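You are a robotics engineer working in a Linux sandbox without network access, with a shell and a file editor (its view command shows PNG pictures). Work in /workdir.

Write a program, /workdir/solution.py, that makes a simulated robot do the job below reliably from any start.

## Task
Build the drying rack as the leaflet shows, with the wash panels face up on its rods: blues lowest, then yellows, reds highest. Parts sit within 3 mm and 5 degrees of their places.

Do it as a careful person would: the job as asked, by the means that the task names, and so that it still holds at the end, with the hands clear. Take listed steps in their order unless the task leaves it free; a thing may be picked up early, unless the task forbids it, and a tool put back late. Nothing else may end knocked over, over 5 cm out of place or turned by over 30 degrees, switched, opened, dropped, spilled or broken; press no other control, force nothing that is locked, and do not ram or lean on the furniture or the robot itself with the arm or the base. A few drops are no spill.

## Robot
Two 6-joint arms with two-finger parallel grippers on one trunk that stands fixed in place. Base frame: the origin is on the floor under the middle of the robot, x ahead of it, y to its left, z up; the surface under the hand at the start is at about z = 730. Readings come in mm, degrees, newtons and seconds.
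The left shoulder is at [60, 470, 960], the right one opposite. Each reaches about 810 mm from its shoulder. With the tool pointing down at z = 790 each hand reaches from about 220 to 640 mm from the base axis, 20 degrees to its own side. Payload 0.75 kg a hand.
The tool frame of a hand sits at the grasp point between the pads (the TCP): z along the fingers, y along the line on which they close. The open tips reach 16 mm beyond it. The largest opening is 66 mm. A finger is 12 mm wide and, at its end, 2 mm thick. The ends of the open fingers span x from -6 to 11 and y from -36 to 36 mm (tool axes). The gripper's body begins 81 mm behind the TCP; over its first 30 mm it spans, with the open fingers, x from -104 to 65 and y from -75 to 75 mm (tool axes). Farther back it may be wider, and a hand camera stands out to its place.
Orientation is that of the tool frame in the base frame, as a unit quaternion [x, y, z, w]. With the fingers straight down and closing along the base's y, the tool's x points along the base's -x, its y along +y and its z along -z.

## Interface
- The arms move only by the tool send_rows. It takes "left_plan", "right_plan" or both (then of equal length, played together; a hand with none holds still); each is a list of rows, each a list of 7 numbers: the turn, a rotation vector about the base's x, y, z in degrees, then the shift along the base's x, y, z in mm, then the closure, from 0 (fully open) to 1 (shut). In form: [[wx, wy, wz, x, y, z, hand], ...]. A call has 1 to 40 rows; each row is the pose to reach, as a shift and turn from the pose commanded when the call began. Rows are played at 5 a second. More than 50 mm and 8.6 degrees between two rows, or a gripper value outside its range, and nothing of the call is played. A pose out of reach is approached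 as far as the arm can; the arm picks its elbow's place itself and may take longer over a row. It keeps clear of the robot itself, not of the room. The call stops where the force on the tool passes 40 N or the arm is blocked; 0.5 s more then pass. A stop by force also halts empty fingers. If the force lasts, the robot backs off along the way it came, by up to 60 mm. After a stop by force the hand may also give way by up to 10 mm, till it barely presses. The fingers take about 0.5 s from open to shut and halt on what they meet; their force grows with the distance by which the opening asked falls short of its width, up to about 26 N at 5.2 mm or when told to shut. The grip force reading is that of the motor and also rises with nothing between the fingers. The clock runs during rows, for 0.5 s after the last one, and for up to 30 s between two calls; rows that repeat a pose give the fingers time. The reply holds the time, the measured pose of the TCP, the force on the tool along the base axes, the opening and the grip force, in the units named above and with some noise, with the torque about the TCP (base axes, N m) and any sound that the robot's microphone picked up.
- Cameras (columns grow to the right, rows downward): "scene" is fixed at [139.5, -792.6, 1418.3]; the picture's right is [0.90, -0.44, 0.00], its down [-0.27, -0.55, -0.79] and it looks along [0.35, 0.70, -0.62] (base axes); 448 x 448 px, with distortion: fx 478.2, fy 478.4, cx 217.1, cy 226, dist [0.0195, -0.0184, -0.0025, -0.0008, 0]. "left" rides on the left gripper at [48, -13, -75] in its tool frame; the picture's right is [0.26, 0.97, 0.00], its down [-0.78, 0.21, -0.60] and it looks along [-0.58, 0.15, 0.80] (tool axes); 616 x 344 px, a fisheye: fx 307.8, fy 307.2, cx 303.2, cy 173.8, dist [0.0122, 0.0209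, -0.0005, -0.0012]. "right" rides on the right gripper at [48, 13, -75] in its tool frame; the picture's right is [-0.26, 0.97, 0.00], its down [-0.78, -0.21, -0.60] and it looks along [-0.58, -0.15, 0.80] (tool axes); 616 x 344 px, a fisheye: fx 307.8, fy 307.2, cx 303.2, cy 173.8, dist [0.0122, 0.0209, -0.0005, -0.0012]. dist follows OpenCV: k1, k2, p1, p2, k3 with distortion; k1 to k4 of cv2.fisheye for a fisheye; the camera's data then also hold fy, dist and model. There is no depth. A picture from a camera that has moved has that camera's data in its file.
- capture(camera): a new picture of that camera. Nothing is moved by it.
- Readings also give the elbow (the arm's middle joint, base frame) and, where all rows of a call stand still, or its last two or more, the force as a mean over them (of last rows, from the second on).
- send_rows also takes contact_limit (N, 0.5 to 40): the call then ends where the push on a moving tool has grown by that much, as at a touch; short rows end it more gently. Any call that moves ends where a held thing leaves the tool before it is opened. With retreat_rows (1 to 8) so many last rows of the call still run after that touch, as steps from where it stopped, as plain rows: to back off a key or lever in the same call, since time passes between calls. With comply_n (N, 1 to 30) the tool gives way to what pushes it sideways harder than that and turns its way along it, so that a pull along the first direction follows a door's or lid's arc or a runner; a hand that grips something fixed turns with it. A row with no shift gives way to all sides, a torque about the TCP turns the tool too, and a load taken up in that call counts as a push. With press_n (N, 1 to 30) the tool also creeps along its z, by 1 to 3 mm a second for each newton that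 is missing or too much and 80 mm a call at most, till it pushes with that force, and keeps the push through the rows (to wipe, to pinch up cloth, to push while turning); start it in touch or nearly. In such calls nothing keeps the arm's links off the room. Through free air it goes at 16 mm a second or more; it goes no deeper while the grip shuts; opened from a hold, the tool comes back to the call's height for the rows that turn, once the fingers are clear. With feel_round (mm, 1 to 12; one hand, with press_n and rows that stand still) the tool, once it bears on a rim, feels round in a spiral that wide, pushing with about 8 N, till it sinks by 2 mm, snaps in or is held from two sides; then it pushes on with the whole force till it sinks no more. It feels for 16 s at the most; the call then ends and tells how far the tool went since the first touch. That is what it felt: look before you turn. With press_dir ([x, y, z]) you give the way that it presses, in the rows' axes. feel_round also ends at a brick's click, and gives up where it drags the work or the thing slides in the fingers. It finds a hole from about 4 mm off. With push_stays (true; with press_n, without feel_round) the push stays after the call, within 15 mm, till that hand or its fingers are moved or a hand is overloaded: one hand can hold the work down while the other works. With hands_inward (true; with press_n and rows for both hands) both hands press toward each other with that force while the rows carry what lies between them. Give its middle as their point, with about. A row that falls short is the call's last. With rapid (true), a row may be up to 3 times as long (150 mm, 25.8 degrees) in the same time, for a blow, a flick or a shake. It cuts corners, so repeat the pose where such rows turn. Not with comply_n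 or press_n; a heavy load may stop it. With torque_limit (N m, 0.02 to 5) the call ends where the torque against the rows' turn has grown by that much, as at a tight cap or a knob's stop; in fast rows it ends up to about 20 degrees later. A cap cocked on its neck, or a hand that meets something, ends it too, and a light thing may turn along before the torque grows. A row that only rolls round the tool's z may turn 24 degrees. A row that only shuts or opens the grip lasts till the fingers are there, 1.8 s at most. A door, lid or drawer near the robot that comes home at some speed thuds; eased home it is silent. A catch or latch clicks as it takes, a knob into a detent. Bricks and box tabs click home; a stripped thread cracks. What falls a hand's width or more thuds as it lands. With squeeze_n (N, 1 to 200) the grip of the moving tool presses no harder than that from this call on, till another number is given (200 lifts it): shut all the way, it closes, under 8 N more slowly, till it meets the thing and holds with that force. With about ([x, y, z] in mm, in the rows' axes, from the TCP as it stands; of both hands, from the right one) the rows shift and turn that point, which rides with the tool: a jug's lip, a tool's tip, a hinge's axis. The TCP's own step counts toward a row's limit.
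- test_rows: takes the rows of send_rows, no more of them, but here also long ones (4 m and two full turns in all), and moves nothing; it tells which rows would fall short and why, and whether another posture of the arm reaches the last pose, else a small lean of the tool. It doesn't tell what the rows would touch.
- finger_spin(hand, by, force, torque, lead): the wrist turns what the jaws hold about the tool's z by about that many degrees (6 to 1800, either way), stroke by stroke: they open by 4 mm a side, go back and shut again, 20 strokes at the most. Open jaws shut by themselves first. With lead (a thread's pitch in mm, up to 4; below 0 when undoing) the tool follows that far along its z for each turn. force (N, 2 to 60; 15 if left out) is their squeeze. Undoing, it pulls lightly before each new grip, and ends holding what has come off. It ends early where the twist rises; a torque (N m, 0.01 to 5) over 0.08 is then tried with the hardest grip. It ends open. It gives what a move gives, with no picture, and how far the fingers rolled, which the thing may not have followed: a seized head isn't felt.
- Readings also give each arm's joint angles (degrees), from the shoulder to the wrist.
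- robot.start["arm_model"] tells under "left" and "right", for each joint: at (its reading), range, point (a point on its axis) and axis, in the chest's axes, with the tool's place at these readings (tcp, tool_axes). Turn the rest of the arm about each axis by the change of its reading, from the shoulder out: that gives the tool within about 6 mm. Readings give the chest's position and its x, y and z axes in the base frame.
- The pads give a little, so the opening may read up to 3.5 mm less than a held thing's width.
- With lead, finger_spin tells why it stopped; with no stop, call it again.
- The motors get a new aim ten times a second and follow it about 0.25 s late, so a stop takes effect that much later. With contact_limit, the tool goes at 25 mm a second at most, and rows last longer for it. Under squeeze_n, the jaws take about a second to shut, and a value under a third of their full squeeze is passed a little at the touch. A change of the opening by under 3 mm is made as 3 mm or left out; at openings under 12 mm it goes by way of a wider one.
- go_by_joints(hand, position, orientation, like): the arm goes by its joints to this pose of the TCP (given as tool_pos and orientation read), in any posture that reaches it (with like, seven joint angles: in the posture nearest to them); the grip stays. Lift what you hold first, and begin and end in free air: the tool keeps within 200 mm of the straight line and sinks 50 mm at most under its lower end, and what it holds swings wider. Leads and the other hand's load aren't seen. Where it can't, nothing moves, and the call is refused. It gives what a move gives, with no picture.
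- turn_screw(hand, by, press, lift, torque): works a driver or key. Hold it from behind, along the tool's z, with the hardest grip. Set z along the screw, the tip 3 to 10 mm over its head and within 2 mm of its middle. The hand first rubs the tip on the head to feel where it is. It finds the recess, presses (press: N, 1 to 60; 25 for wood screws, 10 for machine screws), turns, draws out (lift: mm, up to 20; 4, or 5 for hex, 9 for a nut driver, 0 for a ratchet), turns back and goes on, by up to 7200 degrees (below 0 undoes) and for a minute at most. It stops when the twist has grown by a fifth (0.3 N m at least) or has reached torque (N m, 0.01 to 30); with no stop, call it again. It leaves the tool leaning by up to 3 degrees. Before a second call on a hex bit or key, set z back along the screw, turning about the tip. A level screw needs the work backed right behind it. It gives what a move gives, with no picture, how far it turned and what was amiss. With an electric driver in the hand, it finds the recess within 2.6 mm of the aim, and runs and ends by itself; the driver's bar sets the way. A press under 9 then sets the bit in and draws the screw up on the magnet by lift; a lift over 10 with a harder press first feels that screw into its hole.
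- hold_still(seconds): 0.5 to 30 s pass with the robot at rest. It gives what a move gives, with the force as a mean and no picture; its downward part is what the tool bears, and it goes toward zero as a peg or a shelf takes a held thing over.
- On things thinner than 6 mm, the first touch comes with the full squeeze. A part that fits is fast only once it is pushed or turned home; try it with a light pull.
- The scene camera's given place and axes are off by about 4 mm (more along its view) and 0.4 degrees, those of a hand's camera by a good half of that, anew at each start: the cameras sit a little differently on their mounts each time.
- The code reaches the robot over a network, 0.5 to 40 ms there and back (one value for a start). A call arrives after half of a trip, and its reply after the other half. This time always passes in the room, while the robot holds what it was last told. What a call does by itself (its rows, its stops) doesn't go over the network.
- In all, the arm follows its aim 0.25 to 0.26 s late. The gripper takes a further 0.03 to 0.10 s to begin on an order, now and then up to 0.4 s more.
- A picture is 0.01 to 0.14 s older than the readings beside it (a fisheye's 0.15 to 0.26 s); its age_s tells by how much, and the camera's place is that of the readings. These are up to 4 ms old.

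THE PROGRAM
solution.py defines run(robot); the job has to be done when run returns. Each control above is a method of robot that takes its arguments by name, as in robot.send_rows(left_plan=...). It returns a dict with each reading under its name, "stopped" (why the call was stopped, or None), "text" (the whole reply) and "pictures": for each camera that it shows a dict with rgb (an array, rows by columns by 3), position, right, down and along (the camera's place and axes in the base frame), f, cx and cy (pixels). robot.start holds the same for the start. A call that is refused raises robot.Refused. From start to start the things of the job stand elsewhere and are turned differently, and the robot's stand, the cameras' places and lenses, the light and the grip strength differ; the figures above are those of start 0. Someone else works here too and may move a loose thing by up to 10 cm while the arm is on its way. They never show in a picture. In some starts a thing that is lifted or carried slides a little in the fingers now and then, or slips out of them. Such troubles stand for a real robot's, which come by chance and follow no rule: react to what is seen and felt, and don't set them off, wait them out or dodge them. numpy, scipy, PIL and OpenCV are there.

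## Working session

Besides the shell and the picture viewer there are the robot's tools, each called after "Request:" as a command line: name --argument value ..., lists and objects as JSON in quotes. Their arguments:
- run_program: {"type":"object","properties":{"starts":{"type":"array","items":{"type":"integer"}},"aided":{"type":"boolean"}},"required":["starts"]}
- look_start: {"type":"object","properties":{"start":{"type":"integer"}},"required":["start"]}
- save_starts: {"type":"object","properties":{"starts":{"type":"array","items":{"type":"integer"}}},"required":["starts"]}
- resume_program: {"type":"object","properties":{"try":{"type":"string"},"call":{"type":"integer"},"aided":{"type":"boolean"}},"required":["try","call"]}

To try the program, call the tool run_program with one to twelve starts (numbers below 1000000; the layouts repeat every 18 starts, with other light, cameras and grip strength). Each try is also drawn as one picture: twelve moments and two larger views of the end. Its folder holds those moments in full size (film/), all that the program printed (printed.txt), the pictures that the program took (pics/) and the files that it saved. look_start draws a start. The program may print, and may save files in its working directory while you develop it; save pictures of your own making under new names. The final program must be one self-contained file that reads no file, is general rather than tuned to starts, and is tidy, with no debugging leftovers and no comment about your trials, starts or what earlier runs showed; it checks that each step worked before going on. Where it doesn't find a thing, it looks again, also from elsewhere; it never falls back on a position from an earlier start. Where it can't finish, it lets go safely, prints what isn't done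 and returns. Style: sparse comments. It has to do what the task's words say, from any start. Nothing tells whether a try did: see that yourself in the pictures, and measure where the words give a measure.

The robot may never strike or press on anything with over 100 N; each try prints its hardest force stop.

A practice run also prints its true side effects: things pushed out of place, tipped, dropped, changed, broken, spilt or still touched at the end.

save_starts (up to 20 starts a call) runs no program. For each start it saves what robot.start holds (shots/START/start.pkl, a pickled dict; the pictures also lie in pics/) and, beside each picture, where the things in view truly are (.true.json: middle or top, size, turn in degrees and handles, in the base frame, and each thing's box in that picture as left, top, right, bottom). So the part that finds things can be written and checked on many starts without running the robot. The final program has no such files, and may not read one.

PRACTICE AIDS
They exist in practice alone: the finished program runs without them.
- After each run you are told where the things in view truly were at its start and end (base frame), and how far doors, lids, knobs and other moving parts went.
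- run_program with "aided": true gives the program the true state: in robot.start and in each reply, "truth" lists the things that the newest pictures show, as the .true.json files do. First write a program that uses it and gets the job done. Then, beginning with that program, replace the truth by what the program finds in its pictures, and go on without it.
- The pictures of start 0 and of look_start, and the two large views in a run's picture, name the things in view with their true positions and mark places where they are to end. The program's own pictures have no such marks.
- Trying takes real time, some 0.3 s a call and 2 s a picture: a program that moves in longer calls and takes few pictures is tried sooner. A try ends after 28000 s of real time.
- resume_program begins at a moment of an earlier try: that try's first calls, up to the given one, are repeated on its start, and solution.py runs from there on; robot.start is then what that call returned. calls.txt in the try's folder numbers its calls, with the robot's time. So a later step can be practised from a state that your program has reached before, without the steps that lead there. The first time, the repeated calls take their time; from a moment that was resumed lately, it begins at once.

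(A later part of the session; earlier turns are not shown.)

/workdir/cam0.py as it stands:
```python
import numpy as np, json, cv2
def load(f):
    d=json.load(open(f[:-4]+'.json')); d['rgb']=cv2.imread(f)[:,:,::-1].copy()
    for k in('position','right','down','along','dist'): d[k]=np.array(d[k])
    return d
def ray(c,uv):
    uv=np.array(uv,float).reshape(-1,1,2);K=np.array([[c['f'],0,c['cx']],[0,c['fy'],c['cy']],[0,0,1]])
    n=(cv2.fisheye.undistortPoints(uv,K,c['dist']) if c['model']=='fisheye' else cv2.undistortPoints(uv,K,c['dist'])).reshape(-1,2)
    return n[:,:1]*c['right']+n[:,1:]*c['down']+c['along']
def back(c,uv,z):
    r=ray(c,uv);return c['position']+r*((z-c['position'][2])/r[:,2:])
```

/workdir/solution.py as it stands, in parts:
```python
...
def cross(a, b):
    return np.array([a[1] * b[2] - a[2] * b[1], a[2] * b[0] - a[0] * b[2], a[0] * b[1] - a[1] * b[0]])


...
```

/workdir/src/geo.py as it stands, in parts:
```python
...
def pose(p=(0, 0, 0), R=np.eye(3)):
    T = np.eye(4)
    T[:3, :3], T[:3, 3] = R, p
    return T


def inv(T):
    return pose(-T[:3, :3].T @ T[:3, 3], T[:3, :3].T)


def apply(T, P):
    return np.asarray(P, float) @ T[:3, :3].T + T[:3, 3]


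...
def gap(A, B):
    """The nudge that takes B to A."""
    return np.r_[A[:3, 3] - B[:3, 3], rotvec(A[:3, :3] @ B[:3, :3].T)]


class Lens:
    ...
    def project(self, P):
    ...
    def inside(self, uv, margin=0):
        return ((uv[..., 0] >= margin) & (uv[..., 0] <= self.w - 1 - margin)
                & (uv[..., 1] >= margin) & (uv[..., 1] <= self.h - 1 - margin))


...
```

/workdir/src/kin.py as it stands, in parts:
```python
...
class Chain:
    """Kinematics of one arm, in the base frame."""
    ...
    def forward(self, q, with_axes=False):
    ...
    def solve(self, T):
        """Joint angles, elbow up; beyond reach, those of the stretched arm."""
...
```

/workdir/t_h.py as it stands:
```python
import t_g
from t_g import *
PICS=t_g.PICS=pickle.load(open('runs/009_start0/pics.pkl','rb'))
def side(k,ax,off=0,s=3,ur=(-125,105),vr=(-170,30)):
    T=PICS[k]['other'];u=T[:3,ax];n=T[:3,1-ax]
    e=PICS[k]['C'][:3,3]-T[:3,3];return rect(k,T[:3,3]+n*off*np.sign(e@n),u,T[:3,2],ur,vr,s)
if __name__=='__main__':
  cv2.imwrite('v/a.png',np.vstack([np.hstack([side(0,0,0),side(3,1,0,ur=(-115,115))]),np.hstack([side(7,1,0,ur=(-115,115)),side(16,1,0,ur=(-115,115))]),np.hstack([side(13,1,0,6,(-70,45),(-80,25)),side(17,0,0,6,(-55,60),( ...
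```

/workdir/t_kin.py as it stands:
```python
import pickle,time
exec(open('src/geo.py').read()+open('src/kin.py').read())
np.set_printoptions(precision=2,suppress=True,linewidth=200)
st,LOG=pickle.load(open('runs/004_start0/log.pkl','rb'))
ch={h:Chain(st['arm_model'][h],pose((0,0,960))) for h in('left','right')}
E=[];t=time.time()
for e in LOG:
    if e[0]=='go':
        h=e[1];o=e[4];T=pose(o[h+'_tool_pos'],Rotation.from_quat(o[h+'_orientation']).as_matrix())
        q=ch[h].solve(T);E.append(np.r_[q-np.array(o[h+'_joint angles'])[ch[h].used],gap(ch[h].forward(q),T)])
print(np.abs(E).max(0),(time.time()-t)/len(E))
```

View /workdir/v/a.png

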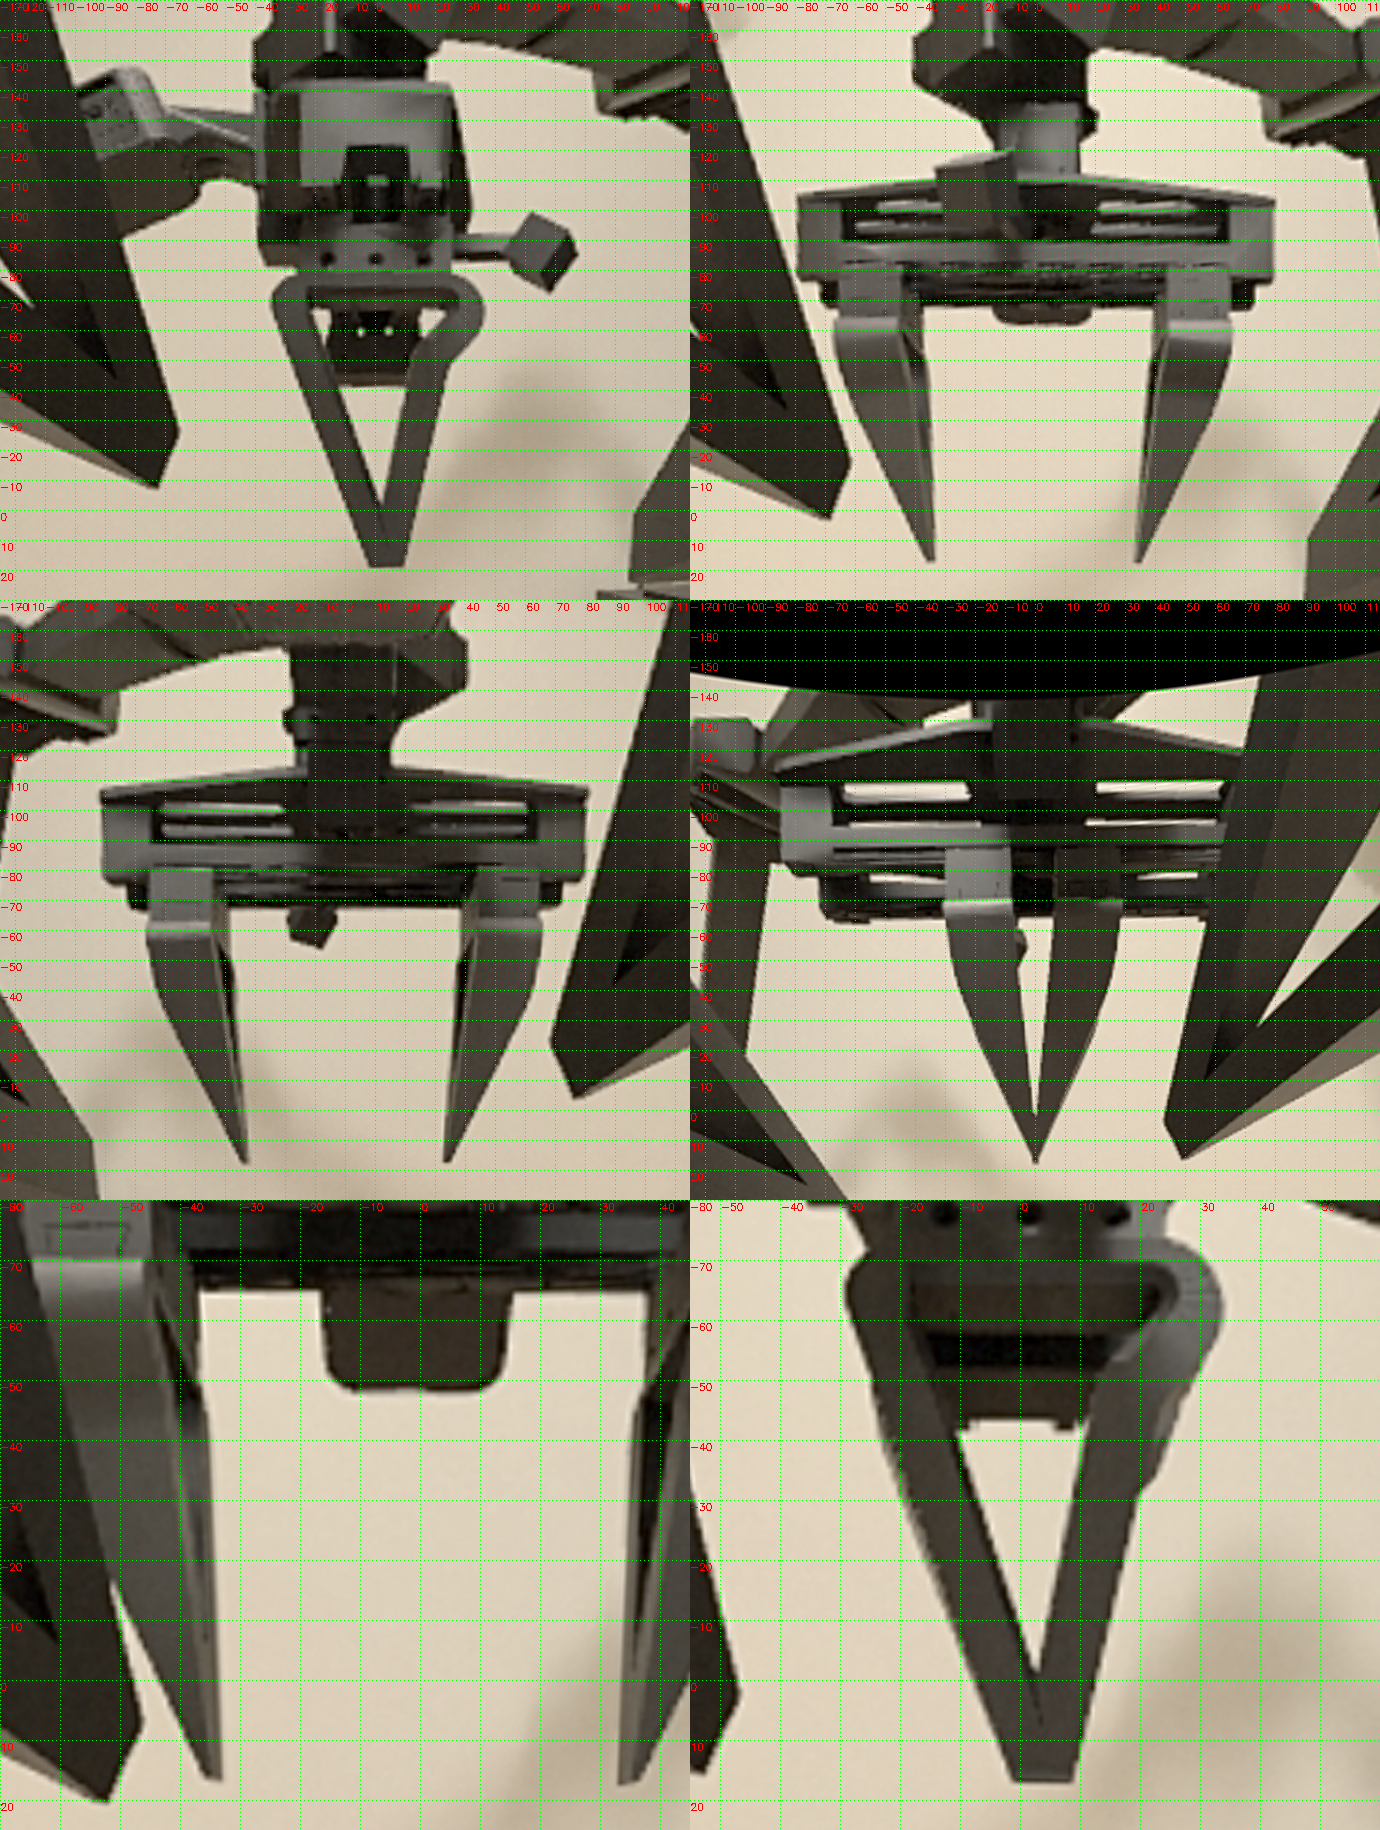

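```bash
cd /workdir && export OMP_NUM_THREADS=1 && cat > t_carve.py <<'E'
from t_h import *
xs,ys,zs=np.arange(-120,90,1.),np.arange(-90,91,1.),np.arange(-150,22,1.)
occ=np.ones((len(xs),len(ys),len(zs)),np.uint8)*0
idx=np.stack(np.meshgrid(xs,ys,zs,indexing='ij'),-1).reshape(-1,3).astype(np.float32);keep=np.ones(len(idx),bool);alive=np.arange(len(idx))
for k in range(16):
    p=PICS[k];L=Lens(p['pic']);im=p['pic']['rgb'].astype(np.float32)
    bg=cv2.erode(((im[...,0]>140)&(im[...,0]-im[...,2]>12)).astype(np.uint8),np.ones((2,2)))
    uv=L.project(apply(inv(p['C'])@p['other'],idx[alive]));ins=L.inside(uv);u=np.clip(uv.round().astype(int),0,[615,343])
    alive=alive[~(ins&(bg[u[:,1],u[:,0]]>0))]
Pn=idx[alive]
for z in list(range(18,-80,-4)):
    s=Pn[(Pn[:,2]==z)&(np.abs(Pn[:,0])<40)&(np.abs(Pn[:,1])<70)];o=[]
    for sg in(1,-1):
        f=s[s[:,1]*sg>25]
        o.append((f[:,0].min(),f[:,0].max(),np.abs(f[:,1]).min(),np.abs(f[:,1]).max()) if len(f) else (0,0,0,0))
    print(z,np.array(o).ravel())
def proj(a,b):
    im=np.full((400,440),255,np.uint8);q=((Pn[:,[a,b]]+[120,160])*2).astype(int)
    for d in((0,0),(0,1),(1,0),(1,1)): im[np.clip(q[:,1]+d[0],0,399),np.clip(q[:,0]+d[1],0,439)]=120
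    im[::20,::2]=0;im[::2,::20]=0;im[:,240]=0;im[320]=0;return im
cv2.imwrite('v/a.png',np.hstack([proj(0,2),proj(1,2)]))
ims=[(255*(PICS[k]['pic']['rgb'][:,:,::-1]/255.)**.6).astype(np.uint8) for k in(18,19,21,23,24,26)]
cv2.imwrite('v/b.png',np.hstack([np.vstack(ims[:3]),np.vstack(ims[3:])]))
E
python3 t_carve.py
```

```text
18 [0 0 0 0 0 0 0 0]
14 [-3.  9. 33. 36. -2.  9. 33. 36.]
10 [-4. 11. 33. 38. -3. 10. 33. 38.]
6 [-5. 11. 33. 40. -6. 11. 33. 40.]
2 [-7. 13. 34. 42. -7. 12. 34. 41.]
-2 [-9. 13. 34. 43. -8. 13. 34. 43.]
-6 [-10.  14.  34.  45. -10.  14.  35.  45.]
-10 [-12.  15.  35.  47. -11.  15.  34.  47.]
-14 [-13.  16.  35.  49. -13.  15.  35.  49.]
-18 [-15.  17.  36.  50. -14.  16.  35.  50.]
-22 [-16.  18.  36.  52. -16.  17.  36.  52.]
-26 [-18.  18.  37.  54. -18.  18.  36.  54.]
-30 [-19.  19.  37.  55. -18.  19.  37.  56.]
-34 [-21.  21.  38.  57. -20.  19.  37.  58.]
-38 [-22.  25.  37.  58. -21.  22.  37.  59.]
-42 [-24.  27.  38.  60. -23.  25.  37.  61.]
-46 [-25.  28.  38.  61. -24.  28.  38.  60.]
-50 [-26.  29.  38.  60. -27.  29.  38.  64.]
-54 [-26.  28.  39.  63. -28.  30.  39.  64.]
-58 [-25.  25.  39.  65. -28.  29.  38.  65.]
-62 [-23.  24.  39.  66. -26.  39.  38.  65.]
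-66 [-24.  25.  38.  68. -29.  28.  37.  65.]
-70 [-25.  25.  26.  69. -30.  25.  26.  69.]
-74 [-25.  26.  26.  69. -29.  25.  26.  69.]
-78 [-24.  26.  26.  69. -33.  25.  26.  69.]
```

View /workdir/v/a.png

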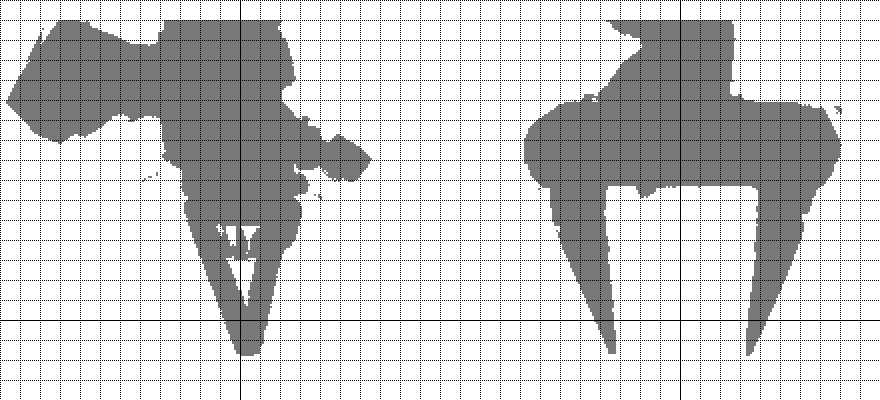

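```bash
cd /workdir && export OMP_NUM_THREADS=1
python3 - <<'E'
import pickle,glob,json
exec(open('src/geo.py').read()+open('src/kin.py').read())
np.set_printoptions(precision=3,suppress=True,linewidth=200)
rng=np.random.default_rng(0)
for s in(0,3,7,11):
    st=pickle.load(open(f'shots/{s}/start.pkl','rb'))
    for h in('left','right'):
        c=Chain(st['arm_model'][h],pose(st['chest position'],np.array(st['chest axes']).T));E=[]
        for i in range(50):
            q=np.array([40,30,70,0,60,0])+rng.uniform(-1,1,6)*[40,25,45,60,35,150];T=c.forward(q);E.append(np.abs(gap(c.forward(c.solve(T)),T)))
        print(s,h,np.max(E,0),c.shoulder,c.wrist,st[h+'_tool_pos'],st['chest position'])
for s in range(18):
    st=pickle.load(open(f'shots/{s}/start.pkl','rb'));th={}
    for f in glob.glob(f'shots/{s}/**/*.true.json',recursive=True):
        d=json.load(open(f));d=d if isinstance(d,list) else d.get('things',d)
        for t in d: th[(t['name'],tuple(t['centre']))]=t
    print(s,[(*[int(v) for v in t['centre']],int(t['yaw']+90),int(t['tilt'])) for t in th.values() if t['name']=='notched side'])
E
```

```text
0 left [0.305 0.254 0.219 0.078 0.085 0.084] [ 60.1 470.1 959.9] [  -0.08     0.052 -199.749] [323.1, 143.3, 990.6] [0.1, 0.1, 959.9]
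0 right [0.261 0.26  0.178 0.088 0.087 0.073] [  60.1 -469.9  959.9] [  -0.043   -0.003 -199.75 ] [334.7, -112.3, 1036.2] [0.1, 0.1, 959.9]
3 left [0.311 0.311 0.228 0.083 0.086 0.081] [ 60.1 470.1 960.1] [  -0.048    0.059 -199.745] [260.5, 127.7, 1079.7] [0.1, 0.1, 960.1]
3 right [0.354 0.294 0.346 0.079 0.086 0.087] [  60.1 -469.9  960.1] [  -0.062    0.007 -199.744] [327.4, -131.9, 1036.3] [0.1, 0.1, 960.1]
7 left [0.344 0.231 0.301 0.068 0.08  0.079] [ 60.  470.  960.2] [  -0.006    0.019 -199.746] [432.8, 379.2, 1063.3] [-0.0, -0.0, 960.2]
7 right [0.239 0.238 0.175 0.068 0.085 0.076] [  60.  -470.   960.2] [  -0.101   -0.013 -199.657] [287.3, -7.0, 1032.5] [-0.0, -0.0, 960.2]
11 left [0.348 0.275 0.314 0.081 0.083 0.072] [ 59.9 469.9 960. ] [  -0.099   -0.019 -199.741] [312.8, 165.9, 1068.4] [-0.1, -0.1, 960.0]
11 right [0.311 0.256 0.269 0.089 0.073 0.081] [  59.9 -470.1  960. ] [  -0.162   -0.001 -199.749] [283.2, -55.2, 1081.9] [-0.1, -0.1, 960.0]
0 [(525, 120, 765, 0, 0), (525, 168, 765, 0, 0), (525, 216, 765, 0, 0), (525, 264, 765, 0, 0), (562, 307, 765, 173, 0), (477, 426, 738, 96, 90)]
1 [(625, 120, 765, 0, 0), (625, 168, 765, 0, 0), (613, 224, 765, 185, 0), (625, 264, 765, 0, 0), (625, 312, 765, 0, 0), (621, 428, 738, 110, 90)]
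2 [(570, 208, 765, -15, 0), (575, 268, 765, 0, 0), (575, 316, 765, 0, 0), (575, 364, 765, 0, 0), (608, 472, 765, 21, 0), (431, 511, 738, -88, 90)]
3 [(625, 120, 765, 0, 0), (625, 168, 765, 0, 0), (625, 216, 765, 0, 0), (625, 264, 765, 0, 0), (625, 312, 765, 0, 0), (625, 360, 765, 0, 0)]
4 [(625, 120, 765, 0, 0), (625, 168, 765, 0, 0), (625, 216, 765, 0, 0), (625, 264, 765, 0, 0), (625, 312, 765, 0, 0), (625, 360, 765, 0, 0)]
5 [(525, 120, 765, 0, 0), (525, 168, 765, 0, 0), (525, 216, 765, 0, 0), (525, 264, 765, 0, 0), (525, 312, 765, 0, 0), (378, 384, 765, 189, 0)]
6 [(575, 170, 765, 0, 0), (575, 218, 765, 0, 0), (575, 266, 765, 0, 0), (575, 314, 765, 0, 0), (575, 362, 765, 0, 0), (575, 410, 765, 0, 0)]
7 [(475, 220, 765, 0, 0), (475, 268, 765, 0, 0), (475, 316, 765, 0, 0), (530, 368, 765, -7, 0), (475, 412, 765, 0, 0), (475, 460, 765, 0, 0)]
8 [(575, 170, 765, 0, 0), (575, 218, 765, 0, 0), (575, 266, 765, 0, 0), (611, 334, 765, 171, 0), (572, 470, 738, 4, 90), (575, 410, 765, 0, 0)]
9 [(475, 120, 765, 0, 0), (475, 168, 765, 0, 0), (475, 216, 765, 0, 0), (475, 264, 765, 0, 0), (475, 312, 765, 0, 0), (468, 383, 765, 155, 0)]
10 [(475, 270, 765, 0, 0), (475, 318, 765, 0, 0), (475, 366, 765, 0, 0), (475, 414, 765, 0, 0), (475, 462, 765, 0, 0), (475, 583, 738, -49, 90)]
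11 [(525, 170, 765, 0, 0), (525, 218, 765, 0, 0), (525, 266, 765, 0, 0), (525, 314, 765, 0, 0), (525, 362, 765, 0, 0), (527, 433, 765, -40, 0)]
12 [(575, 170, 765, 0, 0), (610, 215, 765, 168, 0), (575, 266, 765, 0, 0), (425, 426, 765, 188, 0), (575, 362, 765, 0, 0), (576, 431, 765, 214, 0)]
13 [(525, 170, 765, 0, 0), (525, 218, 765, 0, 0), (525, 266, 765, 0, 0), (505, 327, 765, 181, 0), (523, 475, 738, 269, 90), (525, 410, 765, 0, 0)]
14 [(575, 220, 765, 0, 0), (575, 268, 765, 0, 0), (575, 316, 765, 0, 0), (575, 364, 765, 0, 0), (510, 520, 738, 179, 90), (575, 460, 765, 0, 0)]
15 [(575, 220, 765, 0, 0), (575, 268, 765, 0, 0), (575, 316, 765, 0, 0), (575, 364, 765, 0, 0), (575, 412, 765, 0, 0), (575, 460, 765, 0, 0)]
16 [(625, 120, 765, 0, 0), (625, 168, 765, 0, 0), (633, 214, 765, 176, 0), (625, 264, 765, 0, 0), (625, 312, 765, 0, 0), (625, 360, 765, 0, 0)]
17 [(525, 170, 765, 0, 0), (620, 296, 753, 86, 0), (525, 266, 765, 0, 0), (525, 314, 765, 0, 0), (525, 362, 765, 0, 0), (509, 456, 761, 30, 13)]
```

```bash
cd /workdir && export OMP_NUM_THREADS=1 && mkdir -p old && cp src/*.py old/ && mv cal*.py cam0.py t_fr*.py t_kin.py P.pkl x1.py old/ && mkdir -p s && cat > s/a_geo.py <<'E'
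"""Builds the drying rack: looks the table over, then moves one part at a time and checks it."""
import functools
import itertools

import cv2
import numpy as np
from scipy.spatial.transform import Rotation

X, Y, Z = np.eye(3)
DOWN = np.diag([-1.0, 1.0, -1.0])
TABLE_Z = 730.0
norm = np.linalg.norm


# ---------------------------------------------------------------- geometry (mm, degrees)

def rot(vec):
    return Rotation.from_rotvec(vec, degrees=True).as_matrix()


def rotvec(R):
    return Rotation.from_matrix(R).as_rotvec(degrees=True)


def pose(p=(0, 0, 0), R=np.eye(3)):
    T = np.eye(4)
    T[:3, :3], T[:3, 3] = R, p
    return T


def inv(T):
    return pose(-T[:3, :3].T @ T[:3, 3], T[:3, :3].T)


def apply(T, P):
    return np.asarray(P, float) @ np.swapaxes(T[..., :3, :3], -1, -2) + T[..., None, :3, 3]


def unit(v):
    return v / np.maximum(norm(v, axis=-1, keepdims=True), 1e-9)


def angle(a, b):
    return np.degrees(np.arccos(np.clip((unit(a) * unit(b)).sum(-1), -1, 1)))


def shifted(T, d):
    return pose(T[:3, 3] + d, T[:3, :3])


def nudged(T, d):
    """T shifted by d[:3] and turned about its own origin by d[3:], in the outer axes."""
    return pose(T[:3, 3] + d[:3], rot(d[3:]) @ T[:3, :3])


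def gap(A, B):
    """The nudge that takes B to A."""
    return np.r_[A[:3, 3] - B[:3, 3], rotvec(A[:3, :3] @ B[:3, :3].T)]


def grid(*axes):
    return np.stack(np.meshgrid(*axes, indexing='ij'), -1).reshape(-1, len(axes)).astype(float)


def span(low, high, step):
    return np.linspace(low, high, int(np.ceil(abs(high - low) / step)) + 1)


def hand_pose(p, yaw=0, tilt=0, lean=0):
    return pose(p, rot(Z * yaw) @ rot(X * lean) @ rot(-Y * tilt) @ DOWN)


E
cat > s/b_kin.py <<'E'
class Chain:
    """Kinematics of one arm, elbow up."""

    def __init__(self, model, chest):
        used = [j for j, axis in enumerate(model['axis']) if np.any(axis)]
        shoulder, elbow, wrist = np.array(model['point'])[used][[1, 2, 4]]
        self.range = np.array(model['range'])[used]
        self.shoulder = shoulder + chest
        self.upper, self.fore, self.hand = norm(elbow - shoulder), norm(wrist - elbow), norm(model['tcp'] - wrist)
        self.crook = model['at'][used[2]] - angle(elbow - shoulder, wrist - elbow)
        self.reach = self.upper + self.fore

    def links(self, q):
        turn, up, fore, roll, bend, spin = rot(
            [Z * q[0], Y * (q[1] + self.crook), Y * (q[1] + q[2]), Z * q[3], Y * q[4], Z * q[5]])
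        fore = turn @ fore
        R = fore @ roll @ bend @ spin
        elbow = self.shoulder + self.upper * (turn @ up)[:, 2]
        wrist = elbow + self.fore * fore[:, 2]
        axes = [Z, turn[:, 1], turn[:, 1], fore[:, 2], fore @ roll[:, 1], R[:, 2]]
        points = [self.shoulder, self.shoulder, elbow, wrist, wrist, wrist]
        return pose(wrist + self.hand * R[:, 2], R), np.array(axes), np.array(points)

    def forward(self, q):
        return self.links(q)[0]

    def jacobian(self, q, at):
        _, axes, points = self.links(q)
        return np.c_[np.radians(np.cross(axes, at - points)), axes].T

    def wrist(self, T):
        return T[..., :3, 3] - self.hand * T[..., :3, 2] - self.shoulder

    def solve(self, T):
        """Joint angles for one pose or many; beyond reach, those of the stretched arm."""
        w, a, b = self.wrist(T), self.upper, self.fore
        d = np.clip(norm(w, axis=-1), 50, self.reach - 0.01)
        turn = np.arctan2(w[..., 1], w[..., 0])
        slope = np.arctan2(np.hypot(w[..., 0], w[..., 1]), w[..., 2])
        up = slope - np.arccos((a * a + d * d - b * b) / (2 * a * d)) - np.radians(self.crook)
        fore = slope + np.arccos((b * b + d * d - a * a) / (2 * b * d))
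        F = Rotation.from_euler('ZY', np.stack([turn, fore], -1)).as_matrix()
        R = np.swapaxes(F, -1, -2) @ T[..., :3, :3]
        return np.degrees(np.stack([turn, up, fore - up, np.arctan2(R[..., 1, 2], R[..., 0, 2]),
                                    np.arccos(np.clip(R[..., 2, 2], -1, 1)),
                                    np.arctan2(R[..., 2, 1], -R[..., 2, 0])], -1))


E
cat > x2.py <<'E'
import pickle
SURVEY = [(340, 140, 970, 0, 0, 0), (450, 90, 930, 0, -20, 0), (430, 150, 930, -60, -5, 0), (400, 70, 910, -10, 20, 15),
          (330, 170, 920, -90, -15, 0), (300, 60, 920, 20, -20, -15), (320, 280, 920, 0, -22, 0), (480, 260, 920, -10, -20, 0),
          (400, 280, 920, 65, -5, 0), (460, 440, 920, 0, -18, 0), (310, 460, 930, 10, -10, 10), (480, 430, 920, -75, 10, 0)]
def run(robot):
    LOG=[]
    for h,sg in(('left',1),('right',-1)):
        o=robot.start;ch=Chain(o['arm_model'][h],o['chest position'])
        cmd=pose(o[h+'_tool_pos'],Rotation.from_quat(o[h+'_orientation']).as_matrix())
        def go(T,hold=2):
            nonlocal cmd,o
            a,b=ch.solve(cmd),ch.solve(T);d=gap(T,cmd);n=int(max(norm(d[:3])/28,np.abs(b-a).max()/5,norm(d[3:])/5))+2
            Ts=[ch.forward(a+(b-a)*(i+1)/n) for i in range(n)]+[T]*hold
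            o=robot.send_rows(**{h+'_plan':[[*map(float,gap(t,cmd)[3:]),*map(float,gap(t,cmd)[:3]),0] for t in Ts]});cmd=T
            if o['stopped']: print(o['stopped'])
        for x,y,z,yaw,tilt,lean in SURVEY:
            go(hand_pose((x,sg*y,z),sg*yaw,tilt,sg*lean))
            c=robot.capture(camera=h)
            LOG.append((h,c['pictures'][h],{k:v for k,v in o.items() if k not in('pictures','text','truth')},c.get('truth'),cmd))
        go(hand_pose((300,sg*330,970)),0)
    pickle.dump(({k:v for k,v in robot.start.items() if k!='pictures'},LOG),open('log.pkl','wb'))
E
cat s/a_geo.py s/b_kin.py x2.py > solution.py
python3 - <<'E'
exec(open('solution.py').read())
np.set_printoptions(precision=2,suppress=True,linewidth=200)
for s in(0,7):
  st=pickle.load(open(f'shots/{s}/start.pkl','rb'))
  for h in('left','right'):
    c=Chain(st['arm_model'][h],st['chest position']);T=pose(st[h+'_tool_pos'],Rotation.from_quat(st[h+'_orientation']).as_matrix())
    q=c.solve(T);print(q,st[h+'_joint angles'],np.abs(gap(c.forward(q),T)).max(),c.crook,c.reach)
for x,y,z,a,b,d in SURVEY: T=hand_pose((x,-y,z),-a,b,-d);print(norm(c.wrist(T)).round(),c.solve(T))
E
```

```text
[-51.19  13.49  85.62   0.02  82.19 -50.96] [51.2, 13.5, 0.0, 85.6, 0.0, 82.2, 50.9] 1.7053025658242404e-13 11.21748140314152 605.8481904813735
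[52.48 19.39 68.19  0.   93.73 52.13] [52.5, 19.4, 0.0, 68.2, 0.1, 93.7, 52.1] 2.2737367544323206e-13 11.222530136633978 605.8465755718387
[-13.71   5.58  82.5    0.04  93.22 -13.71] [13.7, 5.6, 0.0, 82.5, 0.0, 93.2, 13.6] 2.2737367544323206e-13 11.221798336050881 605.8284391281261
[ 63.85  37.01  39.85   0.   104.42  63.39] [63.8, 37.2, 0.0, 39.6, 0.1, 104.7, 63.3] 2.4868995751603507e-14 11.232001436937786 605.8079149515174
481.0 [49.69 15.9  86.18  0.   77.92 49.69]
616.0 [ 39.66  63.63  11.89  14.5  119.33  45.15]
533.0 [ 41.5   32.25  67.97  -1.59  84.52 -18.28]
526.0 [ 58.77  35.01  70.57 -25.82  73.46  53.37]
469.0 [ 52.48  20.95  89.8   -9.17  81.36 -35.17]
468.0 [49.86 22.25 90.12 26.92 63.4  55.86]
411.0 [ 29.58  11.51 105.71  10.75  82.27  26.29]
555.0 [ 24.48  40.06  58.36   5.   100.96  14.59]
420.0 [ 26.64  11.   103.52   5.5   65.44  89.35]
486.0 [ 3.72 24.65 84.46  1.15 88.86  3.51]
335.0 [  7.39  -6.   124.08  -6.63  74.61  20.74]
440.0 [  0.91  15.02  98.13  10.67  64.47 -78.5 ]
```

```bash
cd /workdir && sed -i 's/(450, 90, 930, 0, -20, 0)/(420, 120, 930, 0, -18, 0)/' x2.py && cat s/a_geo.py s/b_kin.py x2.py > solution.py
```

```text
(no output)
```

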